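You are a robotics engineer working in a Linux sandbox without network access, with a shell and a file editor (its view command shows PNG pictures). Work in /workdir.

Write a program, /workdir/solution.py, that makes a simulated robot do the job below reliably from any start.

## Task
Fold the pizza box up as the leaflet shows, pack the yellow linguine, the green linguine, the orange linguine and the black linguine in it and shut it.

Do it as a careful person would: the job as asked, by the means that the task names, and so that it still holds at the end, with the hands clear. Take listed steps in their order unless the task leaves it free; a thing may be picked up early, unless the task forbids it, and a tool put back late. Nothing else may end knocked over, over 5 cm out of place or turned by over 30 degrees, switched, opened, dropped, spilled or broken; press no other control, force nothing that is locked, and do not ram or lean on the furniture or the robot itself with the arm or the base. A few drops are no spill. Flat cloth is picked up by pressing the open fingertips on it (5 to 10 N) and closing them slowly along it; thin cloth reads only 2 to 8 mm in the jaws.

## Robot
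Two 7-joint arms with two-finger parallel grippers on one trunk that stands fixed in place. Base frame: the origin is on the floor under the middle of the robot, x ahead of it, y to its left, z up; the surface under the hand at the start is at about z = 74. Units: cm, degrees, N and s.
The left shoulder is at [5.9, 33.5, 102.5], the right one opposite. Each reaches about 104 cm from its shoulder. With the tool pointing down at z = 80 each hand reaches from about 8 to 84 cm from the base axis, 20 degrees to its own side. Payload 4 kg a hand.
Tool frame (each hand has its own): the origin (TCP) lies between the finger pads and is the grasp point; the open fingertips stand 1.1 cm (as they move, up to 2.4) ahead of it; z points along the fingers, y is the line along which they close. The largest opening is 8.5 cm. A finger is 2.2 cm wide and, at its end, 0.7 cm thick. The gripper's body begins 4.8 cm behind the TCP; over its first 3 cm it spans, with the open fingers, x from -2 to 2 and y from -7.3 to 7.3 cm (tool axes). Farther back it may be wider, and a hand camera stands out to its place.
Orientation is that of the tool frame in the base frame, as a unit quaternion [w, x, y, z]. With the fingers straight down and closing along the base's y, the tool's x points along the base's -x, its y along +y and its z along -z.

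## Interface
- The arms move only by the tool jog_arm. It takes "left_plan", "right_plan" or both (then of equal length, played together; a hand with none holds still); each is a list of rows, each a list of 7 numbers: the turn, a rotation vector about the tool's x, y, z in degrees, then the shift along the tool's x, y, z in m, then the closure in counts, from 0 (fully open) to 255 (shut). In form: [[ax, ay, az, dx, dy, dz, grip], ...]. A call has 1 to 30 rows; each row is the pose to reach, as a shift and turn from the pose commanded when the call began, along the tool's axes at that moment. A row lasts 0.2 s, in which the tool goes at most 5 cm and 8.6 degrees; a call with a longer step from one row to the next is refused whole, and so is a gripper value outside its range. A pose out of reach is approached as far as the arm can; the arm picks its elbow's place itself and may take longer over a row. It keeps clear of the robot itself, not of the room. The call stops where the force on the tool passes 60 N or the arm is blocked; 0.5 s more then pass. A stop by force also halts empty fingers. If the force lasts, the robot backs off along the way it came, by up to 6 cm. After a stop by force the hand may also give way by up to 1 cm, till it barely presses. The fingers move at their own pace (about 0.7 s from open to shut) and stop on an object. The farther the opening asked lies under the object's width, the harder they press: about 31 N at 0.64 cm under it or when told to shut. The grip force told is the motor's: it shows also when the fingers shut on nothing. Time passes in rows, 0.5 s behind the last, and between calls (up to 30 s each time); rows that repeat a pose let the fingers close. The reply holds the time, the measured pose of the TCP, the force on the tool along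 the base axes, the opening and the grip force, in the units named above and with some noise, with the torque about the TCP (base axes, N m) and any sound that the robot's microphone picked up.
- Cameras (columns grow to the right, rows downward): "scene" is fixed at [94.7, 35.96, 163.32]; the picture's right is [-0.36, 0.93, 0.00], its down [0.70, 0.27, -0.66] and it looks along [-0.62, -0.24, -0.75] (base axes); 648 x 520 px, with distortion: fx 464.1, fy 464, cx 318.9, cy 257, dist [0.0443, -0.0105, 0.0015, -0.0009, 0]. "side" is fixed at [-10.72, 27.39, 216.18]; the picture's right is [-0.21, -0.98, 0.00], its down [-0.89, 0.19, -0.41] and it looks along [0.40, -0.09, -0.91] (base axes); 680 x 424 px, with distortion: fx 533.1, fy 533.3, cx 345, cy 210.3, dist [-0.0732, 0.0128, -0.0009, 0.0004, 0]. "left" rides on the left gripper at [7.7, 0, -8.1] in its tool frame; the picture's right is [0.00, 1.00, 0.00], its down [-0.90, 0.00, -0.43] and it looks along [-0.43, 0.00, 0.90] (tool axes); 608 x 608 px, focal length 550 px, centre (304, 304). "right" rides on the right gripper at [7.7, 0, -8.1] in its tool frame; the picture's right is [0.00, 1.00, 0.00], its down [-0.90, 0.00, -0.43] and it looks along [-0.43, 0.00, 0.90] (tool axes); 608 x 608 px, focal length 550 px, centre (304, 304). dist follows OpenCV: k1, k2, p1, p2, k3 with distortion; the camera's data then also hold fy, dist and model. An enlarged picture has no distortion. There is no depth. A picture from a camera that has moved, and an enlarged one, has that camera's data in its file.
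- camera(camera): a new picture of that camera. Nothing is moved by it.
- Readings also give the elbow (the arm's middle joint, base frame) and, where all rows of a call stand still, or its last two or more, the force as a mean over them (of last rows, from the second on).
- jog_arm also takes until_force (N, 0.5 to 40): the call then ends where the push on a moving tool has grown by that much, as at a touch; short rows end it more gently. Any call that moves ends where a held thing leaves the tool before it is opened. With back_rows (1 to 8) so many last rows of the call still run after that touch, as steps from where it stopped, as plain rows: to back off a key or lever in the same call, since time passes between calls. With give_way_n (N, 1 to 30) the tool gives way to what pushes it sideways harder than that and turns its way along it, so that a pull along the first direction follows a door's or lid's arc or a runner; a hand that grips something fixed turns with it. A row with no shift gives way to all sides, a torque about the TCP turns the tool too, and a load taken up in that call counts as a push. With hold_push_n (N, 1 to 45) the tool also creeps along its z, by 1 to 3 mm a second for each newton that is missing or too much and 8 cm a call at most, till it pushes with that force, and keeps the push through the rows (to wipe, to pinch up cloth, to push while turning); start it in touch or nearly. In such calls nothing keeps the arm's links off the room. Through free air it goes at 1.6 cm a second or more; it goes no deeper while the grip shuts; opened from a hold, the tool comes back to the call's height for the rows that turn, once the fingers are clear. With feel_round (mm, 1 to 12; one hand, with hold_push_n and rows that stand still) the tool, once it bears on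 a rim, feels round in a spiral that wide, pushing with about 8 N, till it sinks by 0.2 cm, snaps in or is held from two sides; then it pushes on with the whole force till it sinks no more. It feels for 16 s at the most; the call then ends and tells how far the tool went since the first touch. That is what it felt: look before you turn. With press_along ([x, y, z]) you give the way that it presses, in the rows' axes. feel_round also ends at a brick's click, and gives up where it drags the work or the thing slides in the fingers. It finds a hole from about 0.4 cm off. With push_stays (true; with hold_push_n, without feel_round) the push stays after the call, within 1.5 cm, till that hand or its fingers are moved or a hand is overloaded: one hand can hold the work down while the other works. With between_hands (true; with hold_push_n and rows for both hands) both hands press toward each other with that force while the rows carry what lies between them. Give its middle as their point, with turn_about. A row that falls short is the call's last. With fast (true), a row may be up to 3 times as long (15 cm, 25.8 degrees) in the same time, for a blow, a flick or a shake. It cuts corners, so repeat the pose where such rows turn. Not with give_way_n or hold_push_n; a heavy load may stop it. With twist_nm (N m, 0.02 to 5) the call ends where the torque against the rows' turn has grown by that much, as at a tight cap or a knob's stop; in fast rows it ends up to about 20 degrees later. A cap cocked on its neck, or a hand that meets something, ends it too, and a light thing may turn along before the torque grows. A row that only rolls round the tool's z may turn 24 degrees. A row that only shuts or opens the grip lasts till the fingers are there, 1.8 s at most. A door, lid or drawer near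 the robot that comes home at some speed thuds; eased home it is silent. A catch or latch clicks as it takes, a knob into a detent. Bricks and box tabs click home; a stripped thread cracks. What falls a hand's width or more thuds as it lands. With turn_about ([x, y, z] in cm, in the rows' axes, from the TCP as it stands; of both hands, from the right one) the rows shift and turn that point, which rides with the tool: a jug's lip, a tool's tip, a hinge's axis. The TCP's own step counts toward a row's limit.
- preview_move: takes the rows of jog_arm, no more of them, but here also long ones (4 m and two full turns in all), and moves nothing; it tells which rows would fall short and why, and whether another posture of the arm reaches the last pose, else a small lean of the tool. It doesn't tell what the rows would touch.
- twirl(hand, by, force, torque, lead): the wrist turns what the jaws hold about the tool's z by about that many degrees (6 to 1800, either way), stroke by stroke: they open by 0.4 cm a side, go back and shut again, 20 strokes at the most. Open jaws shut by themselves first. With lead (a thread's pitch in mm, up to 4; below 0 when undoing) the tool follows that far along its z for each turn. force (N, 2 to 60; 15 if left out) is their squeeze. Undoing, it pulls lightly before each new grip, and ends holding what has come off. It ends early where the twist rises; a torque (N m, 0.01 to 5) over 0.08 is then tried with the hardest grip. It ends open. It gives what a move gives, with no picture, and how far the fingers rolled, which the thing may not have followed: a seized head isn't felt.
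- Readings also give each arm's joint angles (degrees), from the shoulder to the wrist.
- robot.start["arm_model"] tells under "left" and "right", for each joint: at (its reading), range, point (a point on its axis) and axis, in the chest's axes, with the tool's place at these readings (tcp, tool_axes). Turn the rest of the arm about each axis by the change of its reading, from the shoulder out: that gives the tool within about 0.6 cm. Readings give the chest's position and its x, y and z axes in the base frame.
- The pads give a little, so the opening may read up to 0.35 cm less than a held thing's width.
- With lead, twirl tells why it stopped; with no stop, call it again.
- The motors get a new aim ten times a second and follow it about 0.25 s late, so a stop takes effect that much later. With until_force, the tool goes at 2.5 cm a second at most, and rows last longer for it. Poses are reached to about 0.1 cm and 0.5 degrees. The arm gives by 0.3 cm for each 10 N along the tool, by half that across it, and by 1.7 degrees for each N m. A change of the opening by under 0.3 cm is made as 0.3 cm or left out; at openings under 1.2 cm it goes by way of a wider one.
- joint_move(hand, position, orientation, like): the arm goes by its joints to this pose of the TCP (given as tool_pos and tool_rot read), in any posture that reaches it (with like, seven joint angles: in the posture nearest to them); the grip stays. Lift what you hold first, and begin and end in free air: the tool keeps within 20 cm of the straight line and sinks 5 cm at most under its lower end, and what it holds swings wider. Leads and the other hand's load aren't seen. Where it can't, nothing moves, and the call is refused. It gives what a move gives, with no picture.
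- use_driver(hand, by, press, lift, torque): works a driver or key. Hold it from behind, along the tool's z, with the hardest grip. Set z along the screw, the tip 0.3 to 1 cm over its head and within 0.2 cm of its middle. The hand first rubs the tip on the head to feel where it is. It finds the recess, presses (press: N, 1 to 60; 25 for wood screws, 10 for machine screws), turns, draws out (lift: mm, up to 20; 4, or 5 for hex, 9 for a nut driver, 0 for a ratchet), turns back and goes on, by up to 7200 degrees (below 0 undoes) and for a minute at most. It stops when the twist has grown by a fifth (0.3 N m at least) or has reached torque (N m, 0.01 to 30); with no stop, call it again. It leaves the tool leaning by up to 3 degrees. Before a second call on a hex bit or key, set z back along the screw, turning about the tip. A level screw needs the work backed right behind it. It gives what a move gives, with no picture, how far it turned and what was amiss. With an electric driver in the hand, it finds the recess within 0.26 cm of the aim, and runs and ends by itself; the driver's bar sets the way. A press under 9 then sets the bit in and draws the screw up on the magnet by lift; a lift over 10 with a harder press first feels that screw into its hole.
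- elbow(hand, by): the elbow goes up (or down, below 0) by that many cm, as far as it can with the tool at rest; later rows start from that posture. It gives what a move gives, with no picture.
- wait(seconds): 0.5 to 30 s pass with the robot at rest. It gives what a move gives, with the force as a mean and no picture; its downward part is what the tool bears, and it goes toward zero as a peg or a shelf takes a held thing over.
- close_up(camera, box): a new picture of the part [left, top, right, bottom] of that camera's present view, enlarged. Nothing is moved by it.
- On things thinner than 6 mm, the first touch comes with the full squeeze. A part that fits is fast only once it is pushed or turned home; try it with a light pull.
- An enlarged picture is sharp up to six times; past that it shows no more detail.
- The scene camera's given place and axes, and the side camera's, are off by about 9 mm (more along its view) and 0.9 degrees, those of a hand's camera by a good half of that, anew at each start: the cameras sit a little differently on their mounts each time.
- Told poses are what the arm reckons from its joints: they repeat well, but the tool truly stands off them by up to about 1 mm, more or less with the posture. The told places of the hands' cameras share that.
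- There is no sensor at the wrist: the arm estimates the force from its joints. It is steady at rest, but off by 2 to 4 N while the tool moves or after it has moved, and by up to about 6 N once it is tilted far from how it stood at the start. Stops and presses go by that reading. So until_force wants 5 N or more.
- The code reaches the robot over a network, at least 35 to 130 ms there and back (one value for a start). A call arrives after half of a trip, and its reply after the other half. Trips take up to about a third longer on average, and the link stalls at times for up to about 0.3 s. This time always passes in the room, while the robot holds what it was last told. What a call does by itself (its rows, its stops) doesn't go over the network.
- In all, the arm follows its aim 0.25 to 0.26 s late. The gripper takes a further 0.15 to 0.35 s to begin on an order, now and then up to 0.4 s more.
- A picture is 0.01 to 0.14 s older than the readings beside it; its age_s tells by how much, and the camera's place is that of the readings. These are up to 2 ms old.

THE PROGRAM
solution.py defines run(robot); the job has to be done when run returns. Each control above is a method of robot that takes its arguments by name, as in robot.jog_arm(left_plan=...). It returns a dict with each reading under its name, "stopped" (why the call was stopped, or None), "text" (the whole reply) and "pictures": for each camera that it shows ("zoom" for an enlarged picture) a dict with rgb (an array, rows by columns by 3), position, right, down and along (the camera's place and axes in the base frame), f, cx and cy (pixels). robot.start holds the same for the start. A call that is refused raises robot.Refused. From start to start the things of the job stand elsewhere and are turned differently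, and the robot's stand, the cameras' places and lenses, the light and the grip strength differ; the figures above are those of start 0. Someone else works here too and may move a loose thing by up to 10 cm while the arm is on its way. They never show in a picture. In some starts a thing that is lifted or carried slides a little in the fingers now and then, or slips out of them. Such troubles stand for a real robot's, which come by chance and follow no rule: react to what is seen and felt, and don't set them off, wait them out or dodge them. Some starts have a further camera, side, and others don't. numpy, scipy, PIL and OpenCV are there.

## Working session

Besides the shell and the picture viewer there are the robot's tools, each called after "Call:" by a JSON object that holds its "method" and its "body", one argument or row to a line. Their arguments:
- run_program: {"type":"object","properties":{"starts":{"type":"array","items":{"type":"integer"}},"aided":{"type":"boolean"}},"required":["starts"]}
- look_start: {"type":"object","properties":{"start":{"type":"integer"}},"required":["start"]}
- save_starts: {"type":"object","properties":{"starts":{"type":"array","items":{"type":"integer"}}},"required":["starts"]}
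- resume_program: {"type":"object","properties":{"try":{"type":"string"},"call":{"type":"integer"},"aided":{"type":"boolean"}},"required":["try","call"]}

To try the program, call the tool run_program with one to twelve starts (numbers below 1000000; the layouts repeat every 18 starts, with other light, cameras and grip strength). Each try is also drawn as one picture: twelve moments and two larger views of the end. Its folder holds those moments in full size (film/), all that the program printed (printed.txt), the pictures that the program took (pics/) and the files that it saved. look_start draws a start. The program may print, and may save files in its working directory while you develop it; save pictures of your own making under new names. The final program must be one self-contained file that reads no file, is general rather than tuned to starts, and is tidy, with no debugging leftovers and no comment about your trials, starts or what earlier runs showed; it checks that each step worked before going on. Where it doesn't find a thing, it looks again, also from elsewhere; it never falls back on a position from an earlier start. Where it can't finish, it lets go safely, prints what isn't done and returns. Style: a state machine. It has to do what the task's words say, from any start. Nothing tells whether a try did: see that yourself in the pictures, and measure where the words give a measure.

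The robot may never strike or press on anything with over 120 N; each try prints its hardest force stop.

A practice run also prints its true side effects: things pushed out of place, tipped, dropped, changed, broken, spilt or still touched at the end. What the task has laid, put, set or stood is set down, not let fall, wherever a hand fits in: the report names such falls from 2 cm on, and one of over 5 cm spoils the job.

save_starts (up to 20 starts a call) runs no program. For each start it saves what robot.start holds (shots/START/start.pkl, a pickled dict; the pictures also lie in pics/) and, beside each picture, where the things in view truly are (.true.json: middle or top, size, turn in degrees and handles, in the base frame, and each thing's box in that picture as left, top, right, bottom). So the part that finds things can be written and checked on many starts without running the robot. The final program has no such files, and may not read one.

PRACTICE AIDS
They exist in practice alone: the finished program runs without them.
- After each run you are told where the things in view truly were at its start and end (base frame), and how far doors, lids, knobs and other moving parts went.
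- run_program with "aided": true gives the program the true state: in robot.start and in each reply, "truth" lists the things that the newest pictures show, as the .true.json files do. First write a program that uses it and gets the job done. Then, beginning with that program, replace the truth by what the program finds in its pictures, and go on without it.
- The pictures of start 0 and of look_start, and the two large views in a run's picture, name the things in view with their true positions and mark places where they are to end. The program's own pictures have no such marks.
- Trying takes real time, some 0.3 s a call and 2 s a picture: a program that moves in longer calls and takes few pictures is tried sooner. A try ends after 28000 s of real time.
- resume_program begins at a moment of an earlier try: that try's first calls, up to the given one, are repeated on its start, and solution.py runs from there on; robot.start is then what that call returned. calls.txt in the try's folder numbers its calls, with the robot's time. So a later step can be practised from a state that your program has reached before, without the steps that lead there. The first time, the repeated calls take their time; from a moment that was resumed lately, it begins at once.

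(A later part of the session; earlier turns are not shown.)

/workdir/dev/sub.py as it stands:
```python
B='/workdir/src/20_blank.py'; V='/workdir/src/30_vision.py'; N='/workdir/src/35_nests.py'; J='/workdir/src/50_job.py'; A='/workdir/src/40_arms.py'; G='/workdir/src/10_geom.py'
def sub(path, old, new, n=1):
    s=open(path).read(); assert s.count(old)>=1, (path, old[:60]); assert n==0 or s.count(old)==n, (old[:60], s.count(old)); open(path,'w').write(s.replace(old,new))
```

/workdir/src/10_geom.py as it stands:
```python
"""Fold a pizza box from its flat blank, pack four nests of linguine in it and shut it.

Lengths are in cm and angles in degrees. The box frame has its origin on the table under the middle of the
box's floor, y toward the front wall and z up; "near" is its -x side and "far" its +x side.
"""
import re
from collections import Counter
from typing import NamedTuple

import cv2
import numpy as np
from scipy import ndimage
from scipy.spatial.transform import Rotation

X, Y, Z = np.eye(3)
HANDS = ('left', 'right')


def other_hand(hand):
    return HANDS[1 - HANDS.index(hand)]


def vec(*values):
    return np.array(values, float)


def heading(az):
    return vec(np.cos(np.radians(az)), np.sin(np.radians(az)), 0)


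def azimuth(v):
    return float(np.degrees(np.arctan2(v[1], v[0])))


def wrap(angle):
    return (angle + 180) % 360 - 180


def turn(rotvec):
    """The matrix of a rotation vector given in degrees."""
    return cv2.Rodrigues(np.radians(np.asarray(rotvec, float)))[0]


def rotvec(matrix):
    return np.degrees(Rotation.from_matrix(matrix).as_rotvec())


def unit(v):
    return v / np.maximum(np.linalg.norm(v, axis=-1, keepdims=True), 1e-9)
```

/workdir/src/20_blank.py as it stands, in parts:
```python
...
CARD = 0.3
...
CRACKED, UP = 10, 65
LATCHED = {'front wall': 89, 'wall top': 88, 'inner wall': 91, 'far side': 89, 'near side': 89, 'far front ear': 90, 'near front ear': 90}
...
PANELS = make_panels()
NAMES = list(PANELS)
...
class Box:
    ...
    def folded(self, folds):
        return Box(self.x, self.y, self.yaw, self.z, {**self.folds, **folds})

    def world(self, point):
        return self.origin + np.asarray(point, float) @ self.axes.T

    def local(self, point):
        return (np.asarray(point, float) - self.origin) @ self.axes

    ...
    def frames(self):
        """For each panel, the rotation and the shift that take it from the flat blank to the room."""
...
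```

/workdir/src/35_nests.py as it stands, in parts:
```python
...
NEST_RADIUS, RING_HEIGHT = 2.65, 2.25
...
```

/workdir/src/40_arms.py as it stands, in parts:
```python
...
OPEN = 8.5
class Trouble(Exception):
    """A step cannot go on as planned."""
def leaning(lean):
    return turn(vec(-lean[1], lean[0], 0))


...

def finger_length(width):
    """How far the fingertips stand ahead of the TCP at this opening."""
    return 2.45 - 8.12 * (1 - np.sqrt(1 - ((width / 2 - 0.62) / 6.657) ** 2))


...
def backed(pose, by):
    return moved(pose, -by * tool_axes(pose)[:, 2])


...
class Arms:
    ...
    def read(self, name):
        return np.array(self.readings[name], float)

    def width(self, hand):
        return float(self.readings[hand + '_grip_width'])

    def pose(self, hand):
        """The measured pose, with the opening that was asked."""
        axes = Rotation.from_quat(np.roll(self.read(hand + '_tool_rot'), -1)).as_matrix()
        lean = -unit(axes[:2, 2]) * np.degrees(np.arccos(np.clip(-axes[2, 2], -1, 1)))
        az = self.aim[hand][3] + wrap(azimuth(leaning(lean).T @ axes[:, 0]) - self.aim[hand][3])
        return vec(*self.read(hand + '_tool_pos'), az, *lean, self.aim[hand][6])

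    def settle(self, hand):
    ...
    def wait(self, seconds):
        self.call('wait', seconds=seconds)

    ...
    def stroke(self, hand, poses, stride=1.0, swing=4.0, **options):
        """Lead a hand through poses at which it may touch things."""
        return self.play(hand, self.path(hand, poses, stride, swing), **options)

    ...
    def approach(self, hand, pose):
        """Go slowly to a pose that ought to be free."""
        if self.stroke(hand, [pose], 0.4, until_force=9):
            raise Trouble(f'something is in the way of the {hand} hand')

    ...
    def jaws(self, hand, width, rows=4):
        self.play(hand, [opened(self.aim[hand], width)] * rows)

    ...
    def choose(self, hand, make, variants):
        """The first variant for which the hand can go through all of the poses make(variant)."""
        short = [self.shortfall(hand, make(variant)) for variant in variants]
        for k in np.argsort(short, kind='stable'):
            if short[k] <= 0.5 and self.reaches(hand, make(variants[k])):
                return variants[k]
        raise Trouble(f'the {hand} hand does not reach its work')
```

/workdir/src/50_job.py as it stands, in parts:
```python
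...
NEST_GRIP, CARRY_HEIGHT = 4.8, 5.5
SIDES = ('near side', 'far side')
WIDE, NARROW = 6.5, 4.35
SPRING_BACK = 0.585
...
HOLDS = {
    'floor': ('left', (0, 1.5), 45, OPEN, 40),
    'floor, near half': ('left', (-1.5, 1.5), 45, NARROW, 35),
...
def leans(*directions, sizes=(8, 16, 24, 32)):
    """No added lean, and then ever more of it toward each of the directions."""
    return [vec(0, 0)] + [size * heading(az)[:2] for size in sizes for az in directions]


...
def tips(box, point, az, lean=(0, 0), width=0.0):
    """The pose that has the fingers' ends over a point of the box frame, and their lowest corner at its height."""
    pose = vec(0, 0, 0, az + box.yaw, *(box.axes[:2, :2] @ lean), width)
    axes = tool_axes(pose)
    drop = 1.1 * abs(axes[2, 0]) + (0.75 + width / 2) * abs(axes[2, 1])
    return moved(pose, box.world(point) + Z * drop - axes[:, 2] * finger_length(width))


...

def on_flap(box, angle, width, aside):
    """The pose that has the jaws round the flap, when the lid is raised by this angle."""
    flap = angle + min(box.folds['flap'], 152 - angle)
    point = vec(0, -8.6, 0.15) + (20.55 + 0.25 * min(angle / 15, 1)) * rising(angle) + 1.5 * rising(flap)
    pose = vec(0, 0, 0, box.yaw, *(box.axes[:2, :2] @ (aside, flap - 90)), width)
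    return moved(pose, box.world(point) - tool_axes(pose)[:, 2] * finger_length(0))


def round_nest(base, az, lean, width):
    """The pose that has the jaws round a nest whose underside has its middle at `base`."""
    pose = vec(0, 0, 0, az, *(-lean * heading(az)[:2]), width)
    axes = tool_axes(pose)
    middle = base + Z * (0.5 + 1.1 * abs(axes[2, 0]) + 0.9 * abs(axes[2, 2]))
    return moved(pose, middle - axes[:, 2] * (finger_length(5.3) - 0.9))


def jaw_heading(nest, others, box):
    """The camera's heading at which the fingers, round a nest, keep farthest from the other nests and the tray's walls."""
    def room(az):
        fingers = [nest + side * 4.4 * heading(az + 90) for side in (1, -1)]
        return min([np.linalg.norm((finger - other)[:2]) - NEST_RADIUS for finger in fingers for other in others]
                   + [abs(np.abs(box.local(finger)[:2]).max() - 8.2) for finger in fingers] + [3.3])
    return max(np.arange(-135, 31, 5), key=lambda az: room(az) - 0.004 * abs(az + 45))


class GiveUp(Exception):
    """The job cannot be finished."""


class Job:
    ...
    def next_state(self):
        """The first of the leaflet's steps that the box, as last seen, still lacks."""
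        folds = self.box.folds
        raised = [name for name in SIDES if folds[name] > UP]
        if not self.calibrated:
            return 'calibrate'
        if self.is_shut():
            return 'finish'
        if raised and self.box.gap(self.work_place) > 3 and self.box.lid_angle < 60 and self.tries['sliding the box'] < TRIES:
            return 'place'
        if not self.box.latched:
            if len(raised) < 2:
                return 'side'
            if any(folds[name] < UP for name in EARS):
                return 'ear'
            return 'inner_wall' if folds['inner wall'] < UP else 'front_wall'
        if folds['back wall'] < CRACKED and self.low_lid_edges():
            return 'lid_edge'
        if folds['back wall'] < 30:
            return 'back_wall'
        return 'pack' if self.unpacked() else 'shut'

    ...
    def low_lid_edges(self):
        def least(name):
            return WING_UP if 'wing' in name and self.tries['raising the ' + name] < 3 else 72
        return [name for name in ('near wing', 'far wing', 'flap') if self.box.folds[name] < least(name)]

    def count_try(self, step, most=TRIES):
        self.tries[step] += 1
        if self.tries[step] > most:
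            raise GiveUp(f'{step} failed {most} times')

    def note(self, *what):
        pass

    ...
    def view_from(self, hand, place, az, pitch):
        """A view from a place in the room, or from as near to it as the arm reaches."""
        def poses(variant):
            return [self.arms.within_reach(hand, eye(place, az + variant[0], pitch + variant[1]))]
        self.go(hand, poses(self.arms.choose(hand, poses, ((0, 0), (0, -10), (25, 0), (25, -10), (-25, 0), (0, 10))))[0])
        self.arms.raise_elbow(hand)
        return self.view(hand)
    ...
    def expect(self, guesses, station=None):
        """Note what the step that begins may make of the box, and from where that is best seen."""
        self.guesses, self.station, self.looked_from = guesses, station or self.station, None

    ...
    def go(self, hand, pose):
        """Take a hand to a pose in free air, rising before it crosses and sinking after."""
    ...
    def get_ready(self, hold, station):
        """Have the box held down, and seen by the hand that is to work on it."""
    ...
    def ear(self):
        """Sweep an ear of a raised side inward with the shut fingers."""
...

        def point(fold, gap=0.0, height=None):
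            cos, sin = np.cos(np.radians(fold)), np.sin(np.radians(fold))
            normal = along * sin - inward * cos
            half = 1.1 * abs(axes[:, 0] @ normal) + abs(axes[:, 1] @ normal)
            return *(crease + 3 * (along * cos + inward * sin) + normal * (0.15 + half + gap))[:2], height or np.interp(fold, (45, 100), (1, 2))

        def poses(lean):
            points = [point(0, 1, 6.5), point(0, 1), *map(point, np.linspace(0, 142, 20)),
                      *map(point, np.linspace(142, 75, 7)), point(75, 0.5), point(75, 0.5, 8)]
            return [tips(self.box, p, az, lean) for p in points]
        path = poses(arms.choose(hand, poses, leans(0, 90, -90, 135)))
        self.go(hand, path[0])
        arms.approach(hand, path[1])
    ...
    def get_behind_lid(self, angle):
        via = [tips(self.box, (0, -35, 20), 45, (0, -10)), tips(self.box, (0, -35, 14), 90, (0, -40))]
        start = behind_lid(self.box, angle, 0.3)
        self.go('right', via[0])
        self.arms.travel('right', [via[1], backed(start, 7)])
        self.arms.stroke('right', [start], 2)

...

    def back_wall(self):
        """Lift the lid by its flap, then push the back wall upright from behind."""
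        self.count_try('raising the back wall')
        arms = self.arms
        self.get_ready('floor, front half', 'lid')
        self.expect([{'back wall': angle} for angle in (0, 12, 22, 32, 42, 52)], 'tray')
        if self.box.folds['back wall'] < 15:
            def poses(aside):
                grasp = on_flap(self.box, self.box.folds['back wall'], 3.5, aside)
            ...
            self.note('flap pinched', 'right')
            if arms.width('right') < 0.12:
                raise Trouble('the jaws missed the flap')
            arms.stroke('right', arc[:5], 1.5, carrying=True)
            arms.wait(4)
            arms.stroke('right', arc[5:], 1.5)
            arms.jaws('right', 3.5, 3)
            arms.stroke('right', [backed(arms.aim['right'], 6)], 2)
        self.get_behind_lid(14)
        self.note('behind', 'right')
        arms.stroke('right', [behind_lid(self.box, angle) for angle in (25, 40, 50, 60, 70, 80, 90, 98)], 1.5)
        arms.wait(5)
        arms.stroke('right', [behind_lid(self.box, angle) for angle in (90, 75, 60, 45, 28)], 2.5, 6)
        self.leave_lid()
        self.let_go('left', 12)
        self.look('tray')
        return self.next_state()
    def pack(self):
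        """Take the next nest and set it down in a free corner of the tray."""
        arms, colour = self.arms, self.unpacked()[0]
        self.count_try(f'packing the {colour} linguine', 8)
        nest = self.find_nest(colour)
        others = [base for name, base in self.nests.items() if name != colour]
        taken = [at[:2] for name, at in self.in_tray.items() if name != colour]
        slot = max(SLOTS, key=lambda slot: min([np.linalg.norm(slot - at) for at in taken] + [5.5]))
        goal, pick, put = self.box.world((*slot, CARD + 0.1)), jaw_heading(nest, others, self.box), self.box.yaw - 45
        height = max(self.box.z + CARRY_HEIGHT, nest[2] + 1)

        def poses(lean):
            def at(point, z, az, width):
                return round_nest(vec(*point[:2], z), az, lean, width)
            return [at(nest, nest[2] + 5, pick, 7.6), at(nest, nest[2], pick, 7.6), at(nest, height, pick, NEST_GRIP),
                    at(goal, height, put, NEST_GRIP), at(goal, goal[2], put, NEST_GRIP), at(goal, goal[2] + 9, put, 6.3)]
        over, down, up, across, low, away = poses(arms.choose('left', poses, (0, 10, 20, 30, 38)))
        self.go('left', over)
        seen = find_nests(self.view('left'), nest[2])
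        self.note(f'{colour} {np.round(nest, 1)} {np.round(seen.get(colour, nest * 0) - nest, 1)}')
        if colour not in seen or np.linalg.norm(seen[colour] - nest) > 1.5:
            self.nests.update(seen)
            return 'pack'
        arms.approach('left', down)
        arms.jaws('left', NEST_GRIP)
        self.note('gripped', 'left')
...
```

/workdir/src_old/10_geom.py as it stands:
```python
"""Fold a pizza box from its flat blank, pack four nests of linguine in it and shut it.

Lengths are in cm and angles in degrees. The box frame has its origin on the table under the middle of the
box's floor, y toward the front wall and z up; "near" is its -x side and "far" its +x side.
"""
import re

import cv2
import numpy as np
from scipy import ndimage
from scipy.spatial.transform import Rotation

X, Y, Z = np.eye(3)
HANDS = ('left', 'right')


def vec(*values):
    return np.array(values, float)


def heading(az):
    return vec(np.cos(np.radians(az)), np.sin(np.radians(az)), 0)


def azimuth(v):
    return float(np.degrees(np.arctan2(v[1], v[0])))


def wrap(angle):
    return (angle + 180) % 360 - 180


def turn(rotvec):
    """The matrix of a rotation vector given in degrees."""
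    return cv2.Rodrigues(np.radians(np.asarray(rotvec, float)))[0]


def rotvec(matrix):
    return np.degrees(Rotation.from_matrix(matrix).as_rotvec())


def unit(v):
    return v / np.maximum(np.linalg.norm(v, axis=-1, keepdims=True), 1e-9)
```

```bash
cd /workdir && PYTHONPATH=dev python3 - <<'E'
from sub import *
sub(A,'''def finger_length(width):''','''def pose_of(position, axes, az, width):
    """The pose with these tool axes, and with the heading that is nearest to az."""
    lean = -unit(axes[:2, 2]) * np.degrees(np.arccos(np.clip(-axes[2, 2], -1, 1)))
    return vec(*position, az + wrap(azimuth(leaning(lean).T @ axes[:, 0]) - az), *lean, width)


def finger_length(width):''')
sub(A,'''        lean = -unit(axes[:2, 2]) * np.degrees(np.arccos(np.clip(-axes[2, 2], -1, 1)))
        az = self.aim[hand][3] + wrap(azimuth(leaning(lean).T @ axes[:, 0]) - self.aim[hand][3])
        return vec(*self.read(hand + '_tool_pos'), az, *lean, self.aim[hand][6])
''','''        return pose_of(self.read(hand + '_tool_pos'), axes, self.aim[hand][3], self.aim[hand][6])
''')
s=open(J).read()
a=s.index("def on_flap("); b=s.index("def round_nest(")
s=s[:a]+'''def on_wing(box, name, lean, width):
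    """The pose that has the jaws round a wing, close to the back wall, with the wrist leaning toward the flap."""
    R, t = (part[NAMES.index(name)] for part in box.frames())
    out, cos, sin = PANELS[name].out, np.cos(np.radians(lean)), np.sin(np.radians(lean))
    camera, fingers = R @ (-Y * cos - out * sin), R @ (Y * sin - out * cos)
    ends = R @ (PANELS[name].crease + out * 1.4 - Y * 19) + t
    return pose_of(ends - fingers * finger_length(0), np.column_stack([camera, np.cross(fingers, camera), fingers]), box.yaw - 90, width)


'''+s[b:]
a=s.index("    def back_wall(self):"); b=s.index("        self.get_behind_lid(14)")
s=s[:a]+'''    def lift_lid(self):
        """Break the back wall's crease, and not the lid's, by swinging the lid up by a wing."""
        arms, box = self.arms, self.box

        def poses(variant):
            grasp = on_wing(box, *variant, 3)
            return [backed(grasp, 7), grasp, *(on_wing(box.folded({'back wall': angle, 'lid': 0}), *variant, 0)
                                               for angle in (10, 20, 30, 40, 50, 60, 50, 40, 26) if angle > box.lid_angle)]
        over, grasp, *arc = poses(arms.choose('right', poses, [(name, lean) for lean in (30, 22, 38) for name in WINGS]))
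        self.go('right', over)
        arms.approach('right', grasp)
        arms.jaws('right', 0)
        self.note('wing pinched', 'right')
        if arms.width('right') < 0.12:
            raise Trouble('the jaws missed the wing')
        arms.stroke('right', arc[:-3], 1.5, carrying=True)
        arms.wait(4)
        self.note('lifted', 'right', 'left')
        arms.stroke('right', arc[-3:], 1.5)
        arms.jaws('right', 3, 3)
        arms.stroke('right', [backed(arms.aim['right'], 9)], 2)

    def back_wall(self):
        """Lift the lid off the table, then push the back wall upright from behind."""
        self.count_try('raising the back wall')
        arms = self.arms
        self.get_ready('floor, front half', 'lid')
        self.expect([{'back wall': wall, 'lid': lid} for wall, lid in ((0, 0), (12, 0), (22, 0), (32, 0), (42, 0), (7, 44))], 'tray')
        if self.box.lid_angle < 15:
            self.lift_lid()
'''+s[b:]
a=s.index("def jaw_heading("); b=s.index("class GiveUp")
s=s[:a]+'''def jaw_headings(nest, others, box):
    """The camera's headings, best first, at which the fingers round a nest keep clear of other nests and of the tray."""
    def room(az):
        fingers = [nest + side * 4.4 * heading(az + 90) for side in (1, -1)]
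        return min([np.linalg.norm((finger - other)[:2]) - NEST_RADIUS for finger in fingers for other in others]
                   + [abs(np.abs(box.local(finger)[:2]).max() - 8.2) for finger in fingers] + [3.3])
    headings = sorted(range(-135, 46, 5), key=lambda az: 0.004 * abs(az + 45) - room(az))
    return [az for az in headings if room(az) > min(room(headings[0]) - 0.2, 2.5)]


'''+s[b:]
open(J,'w').write(s)
sub(J,"SIDES = ('near side', 'far side')\n","SIDES, WINGS = ('near side', 'far side'), ('near wing', 'far wing')\n")
sub(J,"for name in ('near wing', 'far wing', 'flap') if","for name in (*WINGS, 'flap') if")
sub(J,"if 'wing' in name and","if name in WINGS and")
sub(J,"goal, pick, put = self.box.world((*slot, CARD + 0.1)), jaw_heading(nest, others, self.box), self.box.yaw - 45","goal, put = self.box.world((*slot, CARD + 0.1)), self.box.yaw - 45")
sub(J,"""        def poses(lean):
            def at(point, z, az, width):""","""        def poses(variant):
            pick, lean = variant

            def at(point, z, az, width):""")
sub(J,"        over, down, up, across, low, away = poses(arms.choose('left', poses, (0, 10, 20, 30, 38)))\n","""        variants = [(az, lean) for lean in (0, 10, -7, 20, -14, 30, 38) for az in jaw_headings(nest, others, self.box)[::2]]
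        over, down, up, across, low, away = poses(arms.choose('left', poses, variants))
""")
sub(J,"if folds['back wall'] < CRACKED and self.low_lid_edges():","if self.box.lid_angle < CRACKED and self.low_lid_edges():")
sub(J,"if folds['back wall'] < 30:\n            return 'back_wall'","if folds['back wall'] < 30 and not self.in_tray and self.tries['raising the back wall'] < 3:\n            return 'back_wall'")
sub(J,"'floor': ('left', (0, 1.5), 45, OPEN, 40),","'floor': ('left', (0, 1.5), 45, OPEN, 38),")
sub(A,"        for k in np.argsort(short, kind='stable'):\n","        for k in np.argsort(short, kind='stable')[:16]:\n")
E
cat > dev/m_res.py <<'E'
FIRST, LAST = 'back_wall', 'shut'
RESUME = dict(folds={**LATCHED, 'near back ear': 84, 'far back ear': 83, 'near wing': 83, 'far wing': 83, 'flap': 77}, holds={'left': 'lid, narrow'}, widths={'left': 4.35, 'right': 8.5})
MOUNTS = {}
E
grep "^cal" runs/058_start40/log.txt; grep -h -A9 "== ear" runs/058_start4[79]/log.txt | grep "^ear\|^look.*E=\|ERR" | cut -c1-150 | head -30
```

```text
cal [-0.16  0.2  -0.77 -0.14 -0.03  0.26] 544/559 0.015 #30 t=38 
cal [ 0.13  0.3   1.06  0.23 -0.04  0.19] 402/605 0.017 #45 t=56 
ear #186 t=254 NS=95 NBE=53 BW=-4 L=3 |r [-6.4,-7.5,2.1] F[-10,-16,-2] w0.0 f34
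look sides v33 258/280 d0.022 mv3.3 [NBE=29] e 0.06 -0.00 -0.1  #196 t=262 NS=80 NBE=28
ear #201 t=282 NS=77 NBE=140 |r [-5.7,-6.8,2.1] F[0,0,1] w0.0 f34
look sides v35 283/309 d0.018 mv0.2 [NS=76 NBE=81] e 0.06 0.03 0.1  #211 t=290 NBE=82
ear #216 t=310 FS=75 FBE=142 |r [5.7,-6.8,2.1] F[-2,-1,0] w0.0 f26
look sides v37 310/331 d0.016 mv0.2 [FS=75 FBE=83] e 0.04 0.02 -0.2  #226 t=320 FBE=83
ear #248 t=358 NFE=140 |l [-5.7,6.9,2.0] F[-2,0,0] w0.0 f31
look front v41 313/327 d0.018 mv0.1 [NFE=82] e 0.03 0.14 -0.1  #256 t=366 NFE=81
ear #261 t=384 FFE=140 |l [5.7,6.8,2.0] F[0,1,0] w0.0 f34
look front v43 331/341 d0.017 mv0.0 [FFE=82] e 0.00 0.12 -0.0  #270 t=391 FFE=81
ear #199 t=261 NS=88 NBE=109 |r [-5.7,-6.8,2.2] F[0,-4,0] w0.0 f32
look sides v33 308/318 d0.020 mv3.0 [NBE=62] e 0.23 -0.04 0.4  #207 t=268 NS=80 NBE=62
ear #242 t=321 NS=78 NBE=137 |r [-5.7,-6.8,2.2] F[0,-1,-1] w0.0 f29
look sides v39 309/328 d0.018 mv0.0 [NS=76 NBE=80] e 0.17 -0.04 0.1  #252 t=329 NBE=79
ear #257 t=348 FS=75 FBE=143 |r [5.7,-6.8,2.0] F[-2,0,0] w0.0 f24
look sides v41 332/352 d0.016 mv0.1 [FS=74 FBE=84] e 0.19 -0.04 0.0  #267 t=358 FBE=83
ear #288 t=396 NFE=144 |l [-5.8,6.8,2.0] F[2,2,2] w0.0 f31
look front v45 318/322 d0.018 mv0.0 [NFE=84] e 0.02 0.01 0.1  #296 t=403 NFE=84
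ear #301 t=420 FFE=140 |l [5.7,6.9,2.0] F[1,-1,1] w0.0 f31
look front v47 325/339 d0.017 mv0.0 [FFE=82] e -0.01 -0.03 0.3  #310 t=428 FFE=81
```

```bash
cd /workdir && PYTHONPATH=dev python3 - <<'E'
from sub import *
sub(J,'''        def point(fold, gap=0.0, height=None):
            cos, sin = np.cos(np.radians(fold)), np.sin(np.radians(fold))
            normal = along * sin - inward * cos
            half = 1.1 * abs(axes[:, 0] @ normal) + abs(axes[:, 1] @ normal)
            return *(crease + 3 * (along * cos + inward * sin) + normal * (0.15 + half + gap))[:2], height or np.interp(fold, (45, 100), (1, 2))

        def poses(lean):
            points = [point(0, 1, 6.5), point(0, 1), *map(point, np.linspace(0, 142, 20)),
                      *map(point, np.linspace(142, 75, 7)), point(75, 0.5), point(75, 0.5, 8)]
            return [tips(self.box, p, az, lean) for p in points]
        path = poses(arms.choose(hand, poses, leans(0, 90, -90, 135)))
''','''        def pose(lean, fold, gap=0.0, rise=0.0):
            """At first the fingers lean outward and push low, or they would fold the side and not its ear."""
            cos, sin, late = np.cos(np.radians(fold)), np.sin(np.radians(fold)), np.clip((fold - 45) / 55, 0, 1)
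            normal = along * sin - inward * cos
            half = 1.1 * abs(axes[:, 0] @ normal) + abs(axes[:, 1] @ normal)
            point = crease + 3 * (along * cos + inward * sin) + normal * (0.15 + half + gap)
            return tips(self.box, (*point[:2], 1 + late + rise), az, lean + (sx * 8 * (1 - late), 0))

        def poses(lean):
            folds = [*np.linspace(0, 142, 20), *np.linspace(142, 75, 7)]
            return [pose(lean, 0, 1.2, 5.5), pose(lean, 0, 1), *(pose(lean, fold) for fold in folds), pose(lean, 75, 0.5), pose(lean, 75, 0.5, 6.5)]
        path = poses(arms.choose(hand, poses, leans(90 * sy, sizes=(8, 16, 24, 32, 38)) + leans(90 * sy + 45 * sx * sy, -90 * sy, 0)))
''')
E
cat dev/mock.py | sed -n 60,113p
```

```text
            assert np.linalg.norm(p - s.cmd[h][0]) < 5.01 and np.linalg.norm(rotvec(R @ s.cmd[h][1].T)) < 8.61, 'step too long'
            s.q[h], ok = s.ik(h, s.q[h], p, R); s.cmd[h] = p, R; s.w[h] = w; s.t += 0.2
            if not ok: return s.reply(f'out of reach row {i + 1} {h} {np.round(s.q[h])}')
            if i % 2 == 0 or i == len(rows) - 1:
                s.rec('arm', s.arm_gap(s.q)); s.rec('hand', s.hand_gap()); s.rec('j7', abs(s.q[h][6]), -1); s.rec('j3', abs(s.q[h][2]), -1); s.rec('j5', abs(s.q[h][4]), -1)
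                C = s.job.box.local(np.array([(x, y, z) for b in hand_boxes(w) for x in b[0] for y in b[1] for z in b[2]]) @ R.T + p)
                s.rec('far', (C[:, 0] - 0.3 * C[:, 2])[C[:, 2] < 28].max(initial=0), -1); s.rec('low', C[16:, 2].min())
        return s.reply()
    def preview_move(s, left_plan=None, right_plan=None):
        h, rows = ('left', left_plan) if left_plan else ('right', right_plan); q = dict(s.q)
        for p, R, w in s.targets(h, rows):
            q[h], ok = s.ik(h, q[h], p, R)
            if not ok or s.arm_gap(q) < 14: s.stat.setdefault(s.tag, {})['prev'] = s.stat.get(s.tag, {}).get('prev', 0) + 1; return s.reply('no')
        return s.reply('every row is in reach')
    def elbow(s, hand, by):
        for _ in range(60):
            tp, tR, P, A = s.fk(hand, s.q[hand]); n = np.linalg.svd(np.vstack([np.cross(A, tp - P).T / 30, A.T]))[2][-1]
            c = [s.ik(hand, s.q[hand] + g * 3 * n, *s.cmd[hand])[0] for g in (0, 1, -1)]; z = [s.fk(hand, q)[2][3][2] for q in c]
            s.q[hand] = c[int(np.argmax(z))]
            if np.argmax(z) == 0: break
        return s.reply()
    def wait(s, seconds): s.t += seconds; return s.reply()
class MockJob(Job):
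    def view(s, hand): return None
    def read_table(s, views): s.box, s.work_place = s.first, s.goal
    def read_mount(s, hand, views): pass
    def read_box(s, views):
        g = s.guesses; k = list(g[0])
        if len(k) > 1: s.box = s.box.folded(g[0])
        elif k:
            a = s.box.folds[k[0]]; s.box = s.box.folded({k[0]: 40 if k[0] == 'back wall' else 84 if a > 5 or 'ear' in k[0] else 22})
        return True
    def find_nest(s, colour):
        N = [vec(*s.board, 75) + 6.1 * heading(a) for a in (20, 110, 200, 290)][len(s.packed):]
        s.view_from('left', N[0] + Z * 26, -45, 8); return N[0], N[1:]
def trial(k, first, goal, board, verbose=False):
    r = Robot(k); j = r.job = MockJob(r); j.first, j.goal, j.board = Box(*first, 74), Box(*goal, 74), board; st = 'find'; err = ''
    try:
        while st != 'done': r.tag = st; st = getattr(j, st)()
    except (Trouble, GiveUp, AssertionError) as e:
        import traceback; err = f'FAIL {st} {e} ' + str([f.name for f in traceback.extract_tb(e.__traceback__)][1:]) + str({h: np.round(r.q[h]).tolist() for h in HANDS})
    out = []
    for key, sg in (('arm', 1), ('hand', 1), ('far', -1), ('low', 1), ('j7', -1), ('j3', -1), ('j5', -1), ('prev', -1)):
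        v = [(sg * d[key], t) for t, d in r.stat.items() if key in d]
        if v: v = min(v); out.append(f'{key} {sg * v[0]:.1f} {v[1]}')
    if verbose:
        for t, d in r.stat.items(): print('   ', t, {a: round(float(b), 1) for a, b in d.items()})
    return f'{k} {first} {goal} ' + '; '.join(out) + ' ' + err
CASES = [(0, (38, -6.5, 13), (39, -14, 0), (36, 30)), (2, (47.7, -26.6, -28), (48, -26, 0), (45.6, 7.8)), (4, (37.6, -21, -17), (40, -25, 4), (46.7, 11)), (5, (62.4, -21.8, -23), (51, -23, 0), (56, 10)),
         (8, (51.5, -4, 20), (46, -14, 0), (48, 27)), (13, (34.5, -23, 0), (39, -20, 0), (33, 16)), (16, (57.2, -24.3, -24), (50, -25, -4), (52, 8)), (3, (52, -17.5, -24), (48, -16, 0), (58, 17))]
if __name__ == '__main__':
    from multiprocessing import Pool
    if len(sys.argv) > 1: print(trial(*CASES[int(sys.argv[1])], True))
    else: print('\n'.join(Pool(4).starmap(trial, CASES)))
```

```bash
cd /workdir && wc -l src/* && cat dev/build.sh && cat dev/sum.sh
```

```text
   49 src/10_geom.py
  137 src/20_blank.py
  328 src/30_vision.py
   56 src/35_nests.py
  209 src/40_arms.py
  778 src/50_job.py
 1557 total
#!/bin/bash
cd /workdir; cat src/*.py > solution.py
if [ -n "$1" ]; then cat dev/tail.py dev/m_$1.py >> solution.py; fi
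python3 -m py_compile solution.py && wc -l solution.py
#!/bin/bash
# short digest of the last (or given) run: states and anomalies
cd /workdir; N=${1:-$(ls runs | tail -1 | cut -d_ -f1)}
for R in runs/${N}_*; do echo "#### $R $(grep '^==' $R/log.txt | awk '{print substr($2,1,2) ($2=="find"?"!":"")}' | uniq -c | awk '{printf "%s%s ", $2, $1}')"
grep -E 'TROUBLE|GIVEUP|UNSOUND|ERR|STOP|Error|File|^the |^end' $R/log.txt | cut -c1-${2:-170} | head -${3:-14}; done
```

```bash
cd /workdir && cat src/10_geom* src/20_blank*
```

```text
"""Fold a pizza box from its flat blank, pack four nests of linguine in it and shut it.

Lengths are in cm and angles in degrees. The box frame has its origin on the table under the middle of the
box's floor, y toward the front wall and z up; "near" is its -x side and "far" its +x side.
"""
import re
from collections import Counter
from typing import NamedTuple

import cv2
import numpy as np
from scipy import ndimage
from scipy.spatial.transform import Rotation

X, Y, Z = np.eye(3)
HANDS = ('left', 'right')


def other_hand(hand):
    return HANDS[1 - HANDS.index(hand)]


def vec(*values):
    return np.array(values, float)


def heading(az):
    return vec(np.cos(np.radians(az)), np.sin(np.radians(az)), 0)


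def azimuth(v):
    return float(np.degrees(np.arctan2(v[1], v[0])))


def wrap(angle):
    return (angle + 180) % 360 - 180


def turn(rotvec):
    """The matrix of a rotation vector given in degrees."""
    return cv2.Rodrigues(np.radians(np.asarray(rotvec, float)))[0]


def rotvec(matrix):
    return np.degrees(Rotation.from_matrix(matrix).as_rotvec())


def unit(v):
    return v / np.maximum(np.linalg.norm(v, axis=-1, keepdims=True), 1e-9)


# ---------------------------------------------------------------------------------------------- the blank

CARD = 0.3
WALL_HEIGHT = 4.6
CRACKED, UP = 10, 65
LATCHED = {'front wall': 89, 'wall top': 88, 'inner wall': 91, 'far side': 89, 'near side': 89, 'far front ear': 90, 'near front ear': 90}


class Panel:
    """A panel of the flat blank: it hangs on its parent by a crease through `crease`, and reaches out along `out`."""

    def __init__(self, parent, crease, out, outline):
        self.parent = parent
        self.crease = vec(*crease, CARD / 2)
        self.out = vec(*out, 0)
        self.axis = np.cross(self.out, Z)
        self.outline = np.array(outline, float)

    def mirrored(self, parent):
        return Panel(parent, self.crease[:2] * (-1, 1), self.out[:2] * (-1, 1), self.outline[::-1] * (-1, 1))


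def symmetric(half):
    return half + [(-x, y) for x, y in half[::-1]]


def make_panels():
    side = Panel('floor', (8.15, 0), (1, 0), [(8.15, -8.3), (12.4, -8.3), (12.4, 8.35), (8.15, 8.35)])
    front_ear = Panel('far side', (0, 8.35), (0, 1), [(8.42, 8.35), (12.2, 8.35), (12.2, 11.95), (11.25, 13.87), (8.42, 13.87)])
    back_ear = Panel('far side', (0, -8.3), (0, -1), [(8.42, -13.32), (11.25, -13.32), (12.2, -11.4), (12.2, -8.3), (8.42, -8.3)])
    wing = Panel('lid', (7.7, 0), (1, 0), [(7.7, -28.45), (11.2, -27.15), (11.2, -17.4), (10.55, -16.05), (9.85, -15.0), (9.0, -14.1), (8.2, -13.6), (7.7, -13.55)])
    return {
        'floor': Panel(None, (0, 0), (0, 1), symmetric([(8.15, -8.6), (8.15, 8.65)])),
        'far side': side,
        'near side': side.mirrored('floor'),
        'far front ear': front_ear,
        'near front ear': front_ear.mirrored('near side'),
        'far back ear': back_ear,
        'near back ear': back_ear.mirrored('near side'),
        'front wall': Panel('floor', (0, 8.65), (0, 1), symmetric([(8.3, 8.65), (8.3, 13.0)])),
        'wall top': Panel('front wall', (0, 13.0), (0, 1), symmetric([(7.85, 13.0), (7.85, 13.7)])),
        'inner wall': Panel('wall top', (0, 13.7), (0, 1),
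                            symmetric([(7.85, 13.7), (7.58, 17.7), (6.25, 17.7), (6.05, 18.0), (2.9, 18.0), (2.7, 17.7)])),
        'back wall': Panel('floor', (0, -8.6), (0, -1), symmetric([(8.15, -12.92), (8.15, -8.6)])),
        'lid': Panel('back wall', (0, -12.92), (0, -1), symmetric([(7.7, -29.15), (7.7, -12.92)])),
        'far wing': wing,
        'near wing': wing.mirrored('lid'),
        'flap': Panel('lid', (0, -29.15), (0, -1), symmetric([(6.1, -32.6), (7.2, -29.15)])),
    }


PANELS = make_panels()
NAMES = list(PANELS)
GRID, GRID_CORNER = 20, vec(-14, -35)


def make_labels():
    """A map of the flat blank that holds each panel's number, and -1 beside the blank."""
    labels = np.full((55 * GRID, 28 * GRID), -1, np.int32)
    for k, panel in enumerate(PANELS.values()):
        cv2.fillPoly(labels, [np.round(((panel.outline - GRID_CORNER) * GRID - 0.5) * 16).astype(np.int32)], k, shift=4)
    return labels


LABELS = make_labels()


def label_at(points):
    cell = np.clip(((points[..., :2] - GRID_CORNER) * GRID), 0, (LABELS.shape[1] - 1, LABELS.shape[0] - 1)).astype(int)
    return LABELS[cell[..., 1], cell[..., 0]]


def make_rim(spacing=0.4):
    """Points along the panels' edges: the panel's number, the place, the direction that leads off the panel, and the
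    number of the panel whose crease the point lies on (-1 on a cut edge)."""
    points = []
    for k, panel in enumerate(PANELS.values()):
        for a, b in zip(panel.outline, np.roll(panel.outline, -1, axis=0)):
            length = np.linalg.norm(b - a)
            along = (b - a) / length
            off = vec(along[1], -along[0])
            count = int(length / spacing)
            for s in (np.arange(count) - (count - 1) / 2) * spacing + length / 2:
                neighbour = label_at(a + along * s + off * 0.08)
                crease = max(k, neighbour) if neighbour >= 0 else -1
                points.append((k, [*(a + along * s + off * (crease >= 0) * CARD / 2), CARD / 2], [*off, 0], crease))
    return map(np.array, zip(*points))


RIM_OWNER, RIM_PLACE, RIM_OUT, RIM_CREASE = make_rim()


class Box:
    """Where the box stands (x, y, yaw, on a table at height z) and how far each panel is folded."""

    def __init__(self, x, y, yaw, z, folds=None):
        self.x, self.y, self.yaw, self.z = float(x), float(y), float(yaw), float(z)
        self.folds = dict.fromkeys(NAMES, 0.0) if folds is None else dict(folds)
        self.origin = vec(x, y, z)
        self.axes = turn(Z * yaw)

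    def shifted(self, dx=0.0, dy=0.0, dyaw=0.0):
        return Box(self.x + dx, self.y + dy, self.yaw + dyaw, self.z, self.folds)

    def folded(self, folds):
        return Box(self.x, self.y, self.yaw, self.z, {**self.folds, **folds})

    def world(self, point):
        return self.origin + np.asarray(point, float) @ self.axes.T

    def local(self, point):
        return (np.asarray(point, float) - self.origin) @ self.axes

    def gap(self, other):
        """How far the ends of the blank lie from those of the other."""
        ends = [(0, 15, 0), (0, -30, 0)]
        return float(np.linalg.norm((self.world(ends) - other.world(ends))[:, :2], axis=1).max())

    @property
    def latched(self):
        return self.folds['front wall'] > 80 and self.folds['wall top'] > UP

    @property
    def lid_angle(self):
        """How far the lid has come over: 180 when it lies level on the tray."""
        return self.folds['back wall'] + self.folds['lid']

    def frames(self):
        """For each panel, the rotation and the shift that take it from the flat blank to the room."""
        frames = {}
        for name, panel in PANELS.items():
            R, t = frames.get(panel.parent, (self.axes, self.origin))
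            fold = turn(panel.axis * self.folds[name])
            frames[name] = R @ fold, t + R @ (panel.crease - fold @ panel.crease)
        return np.array([R for R, _ in frames.values()]), np.array([t for _, t in frames.values()])
```

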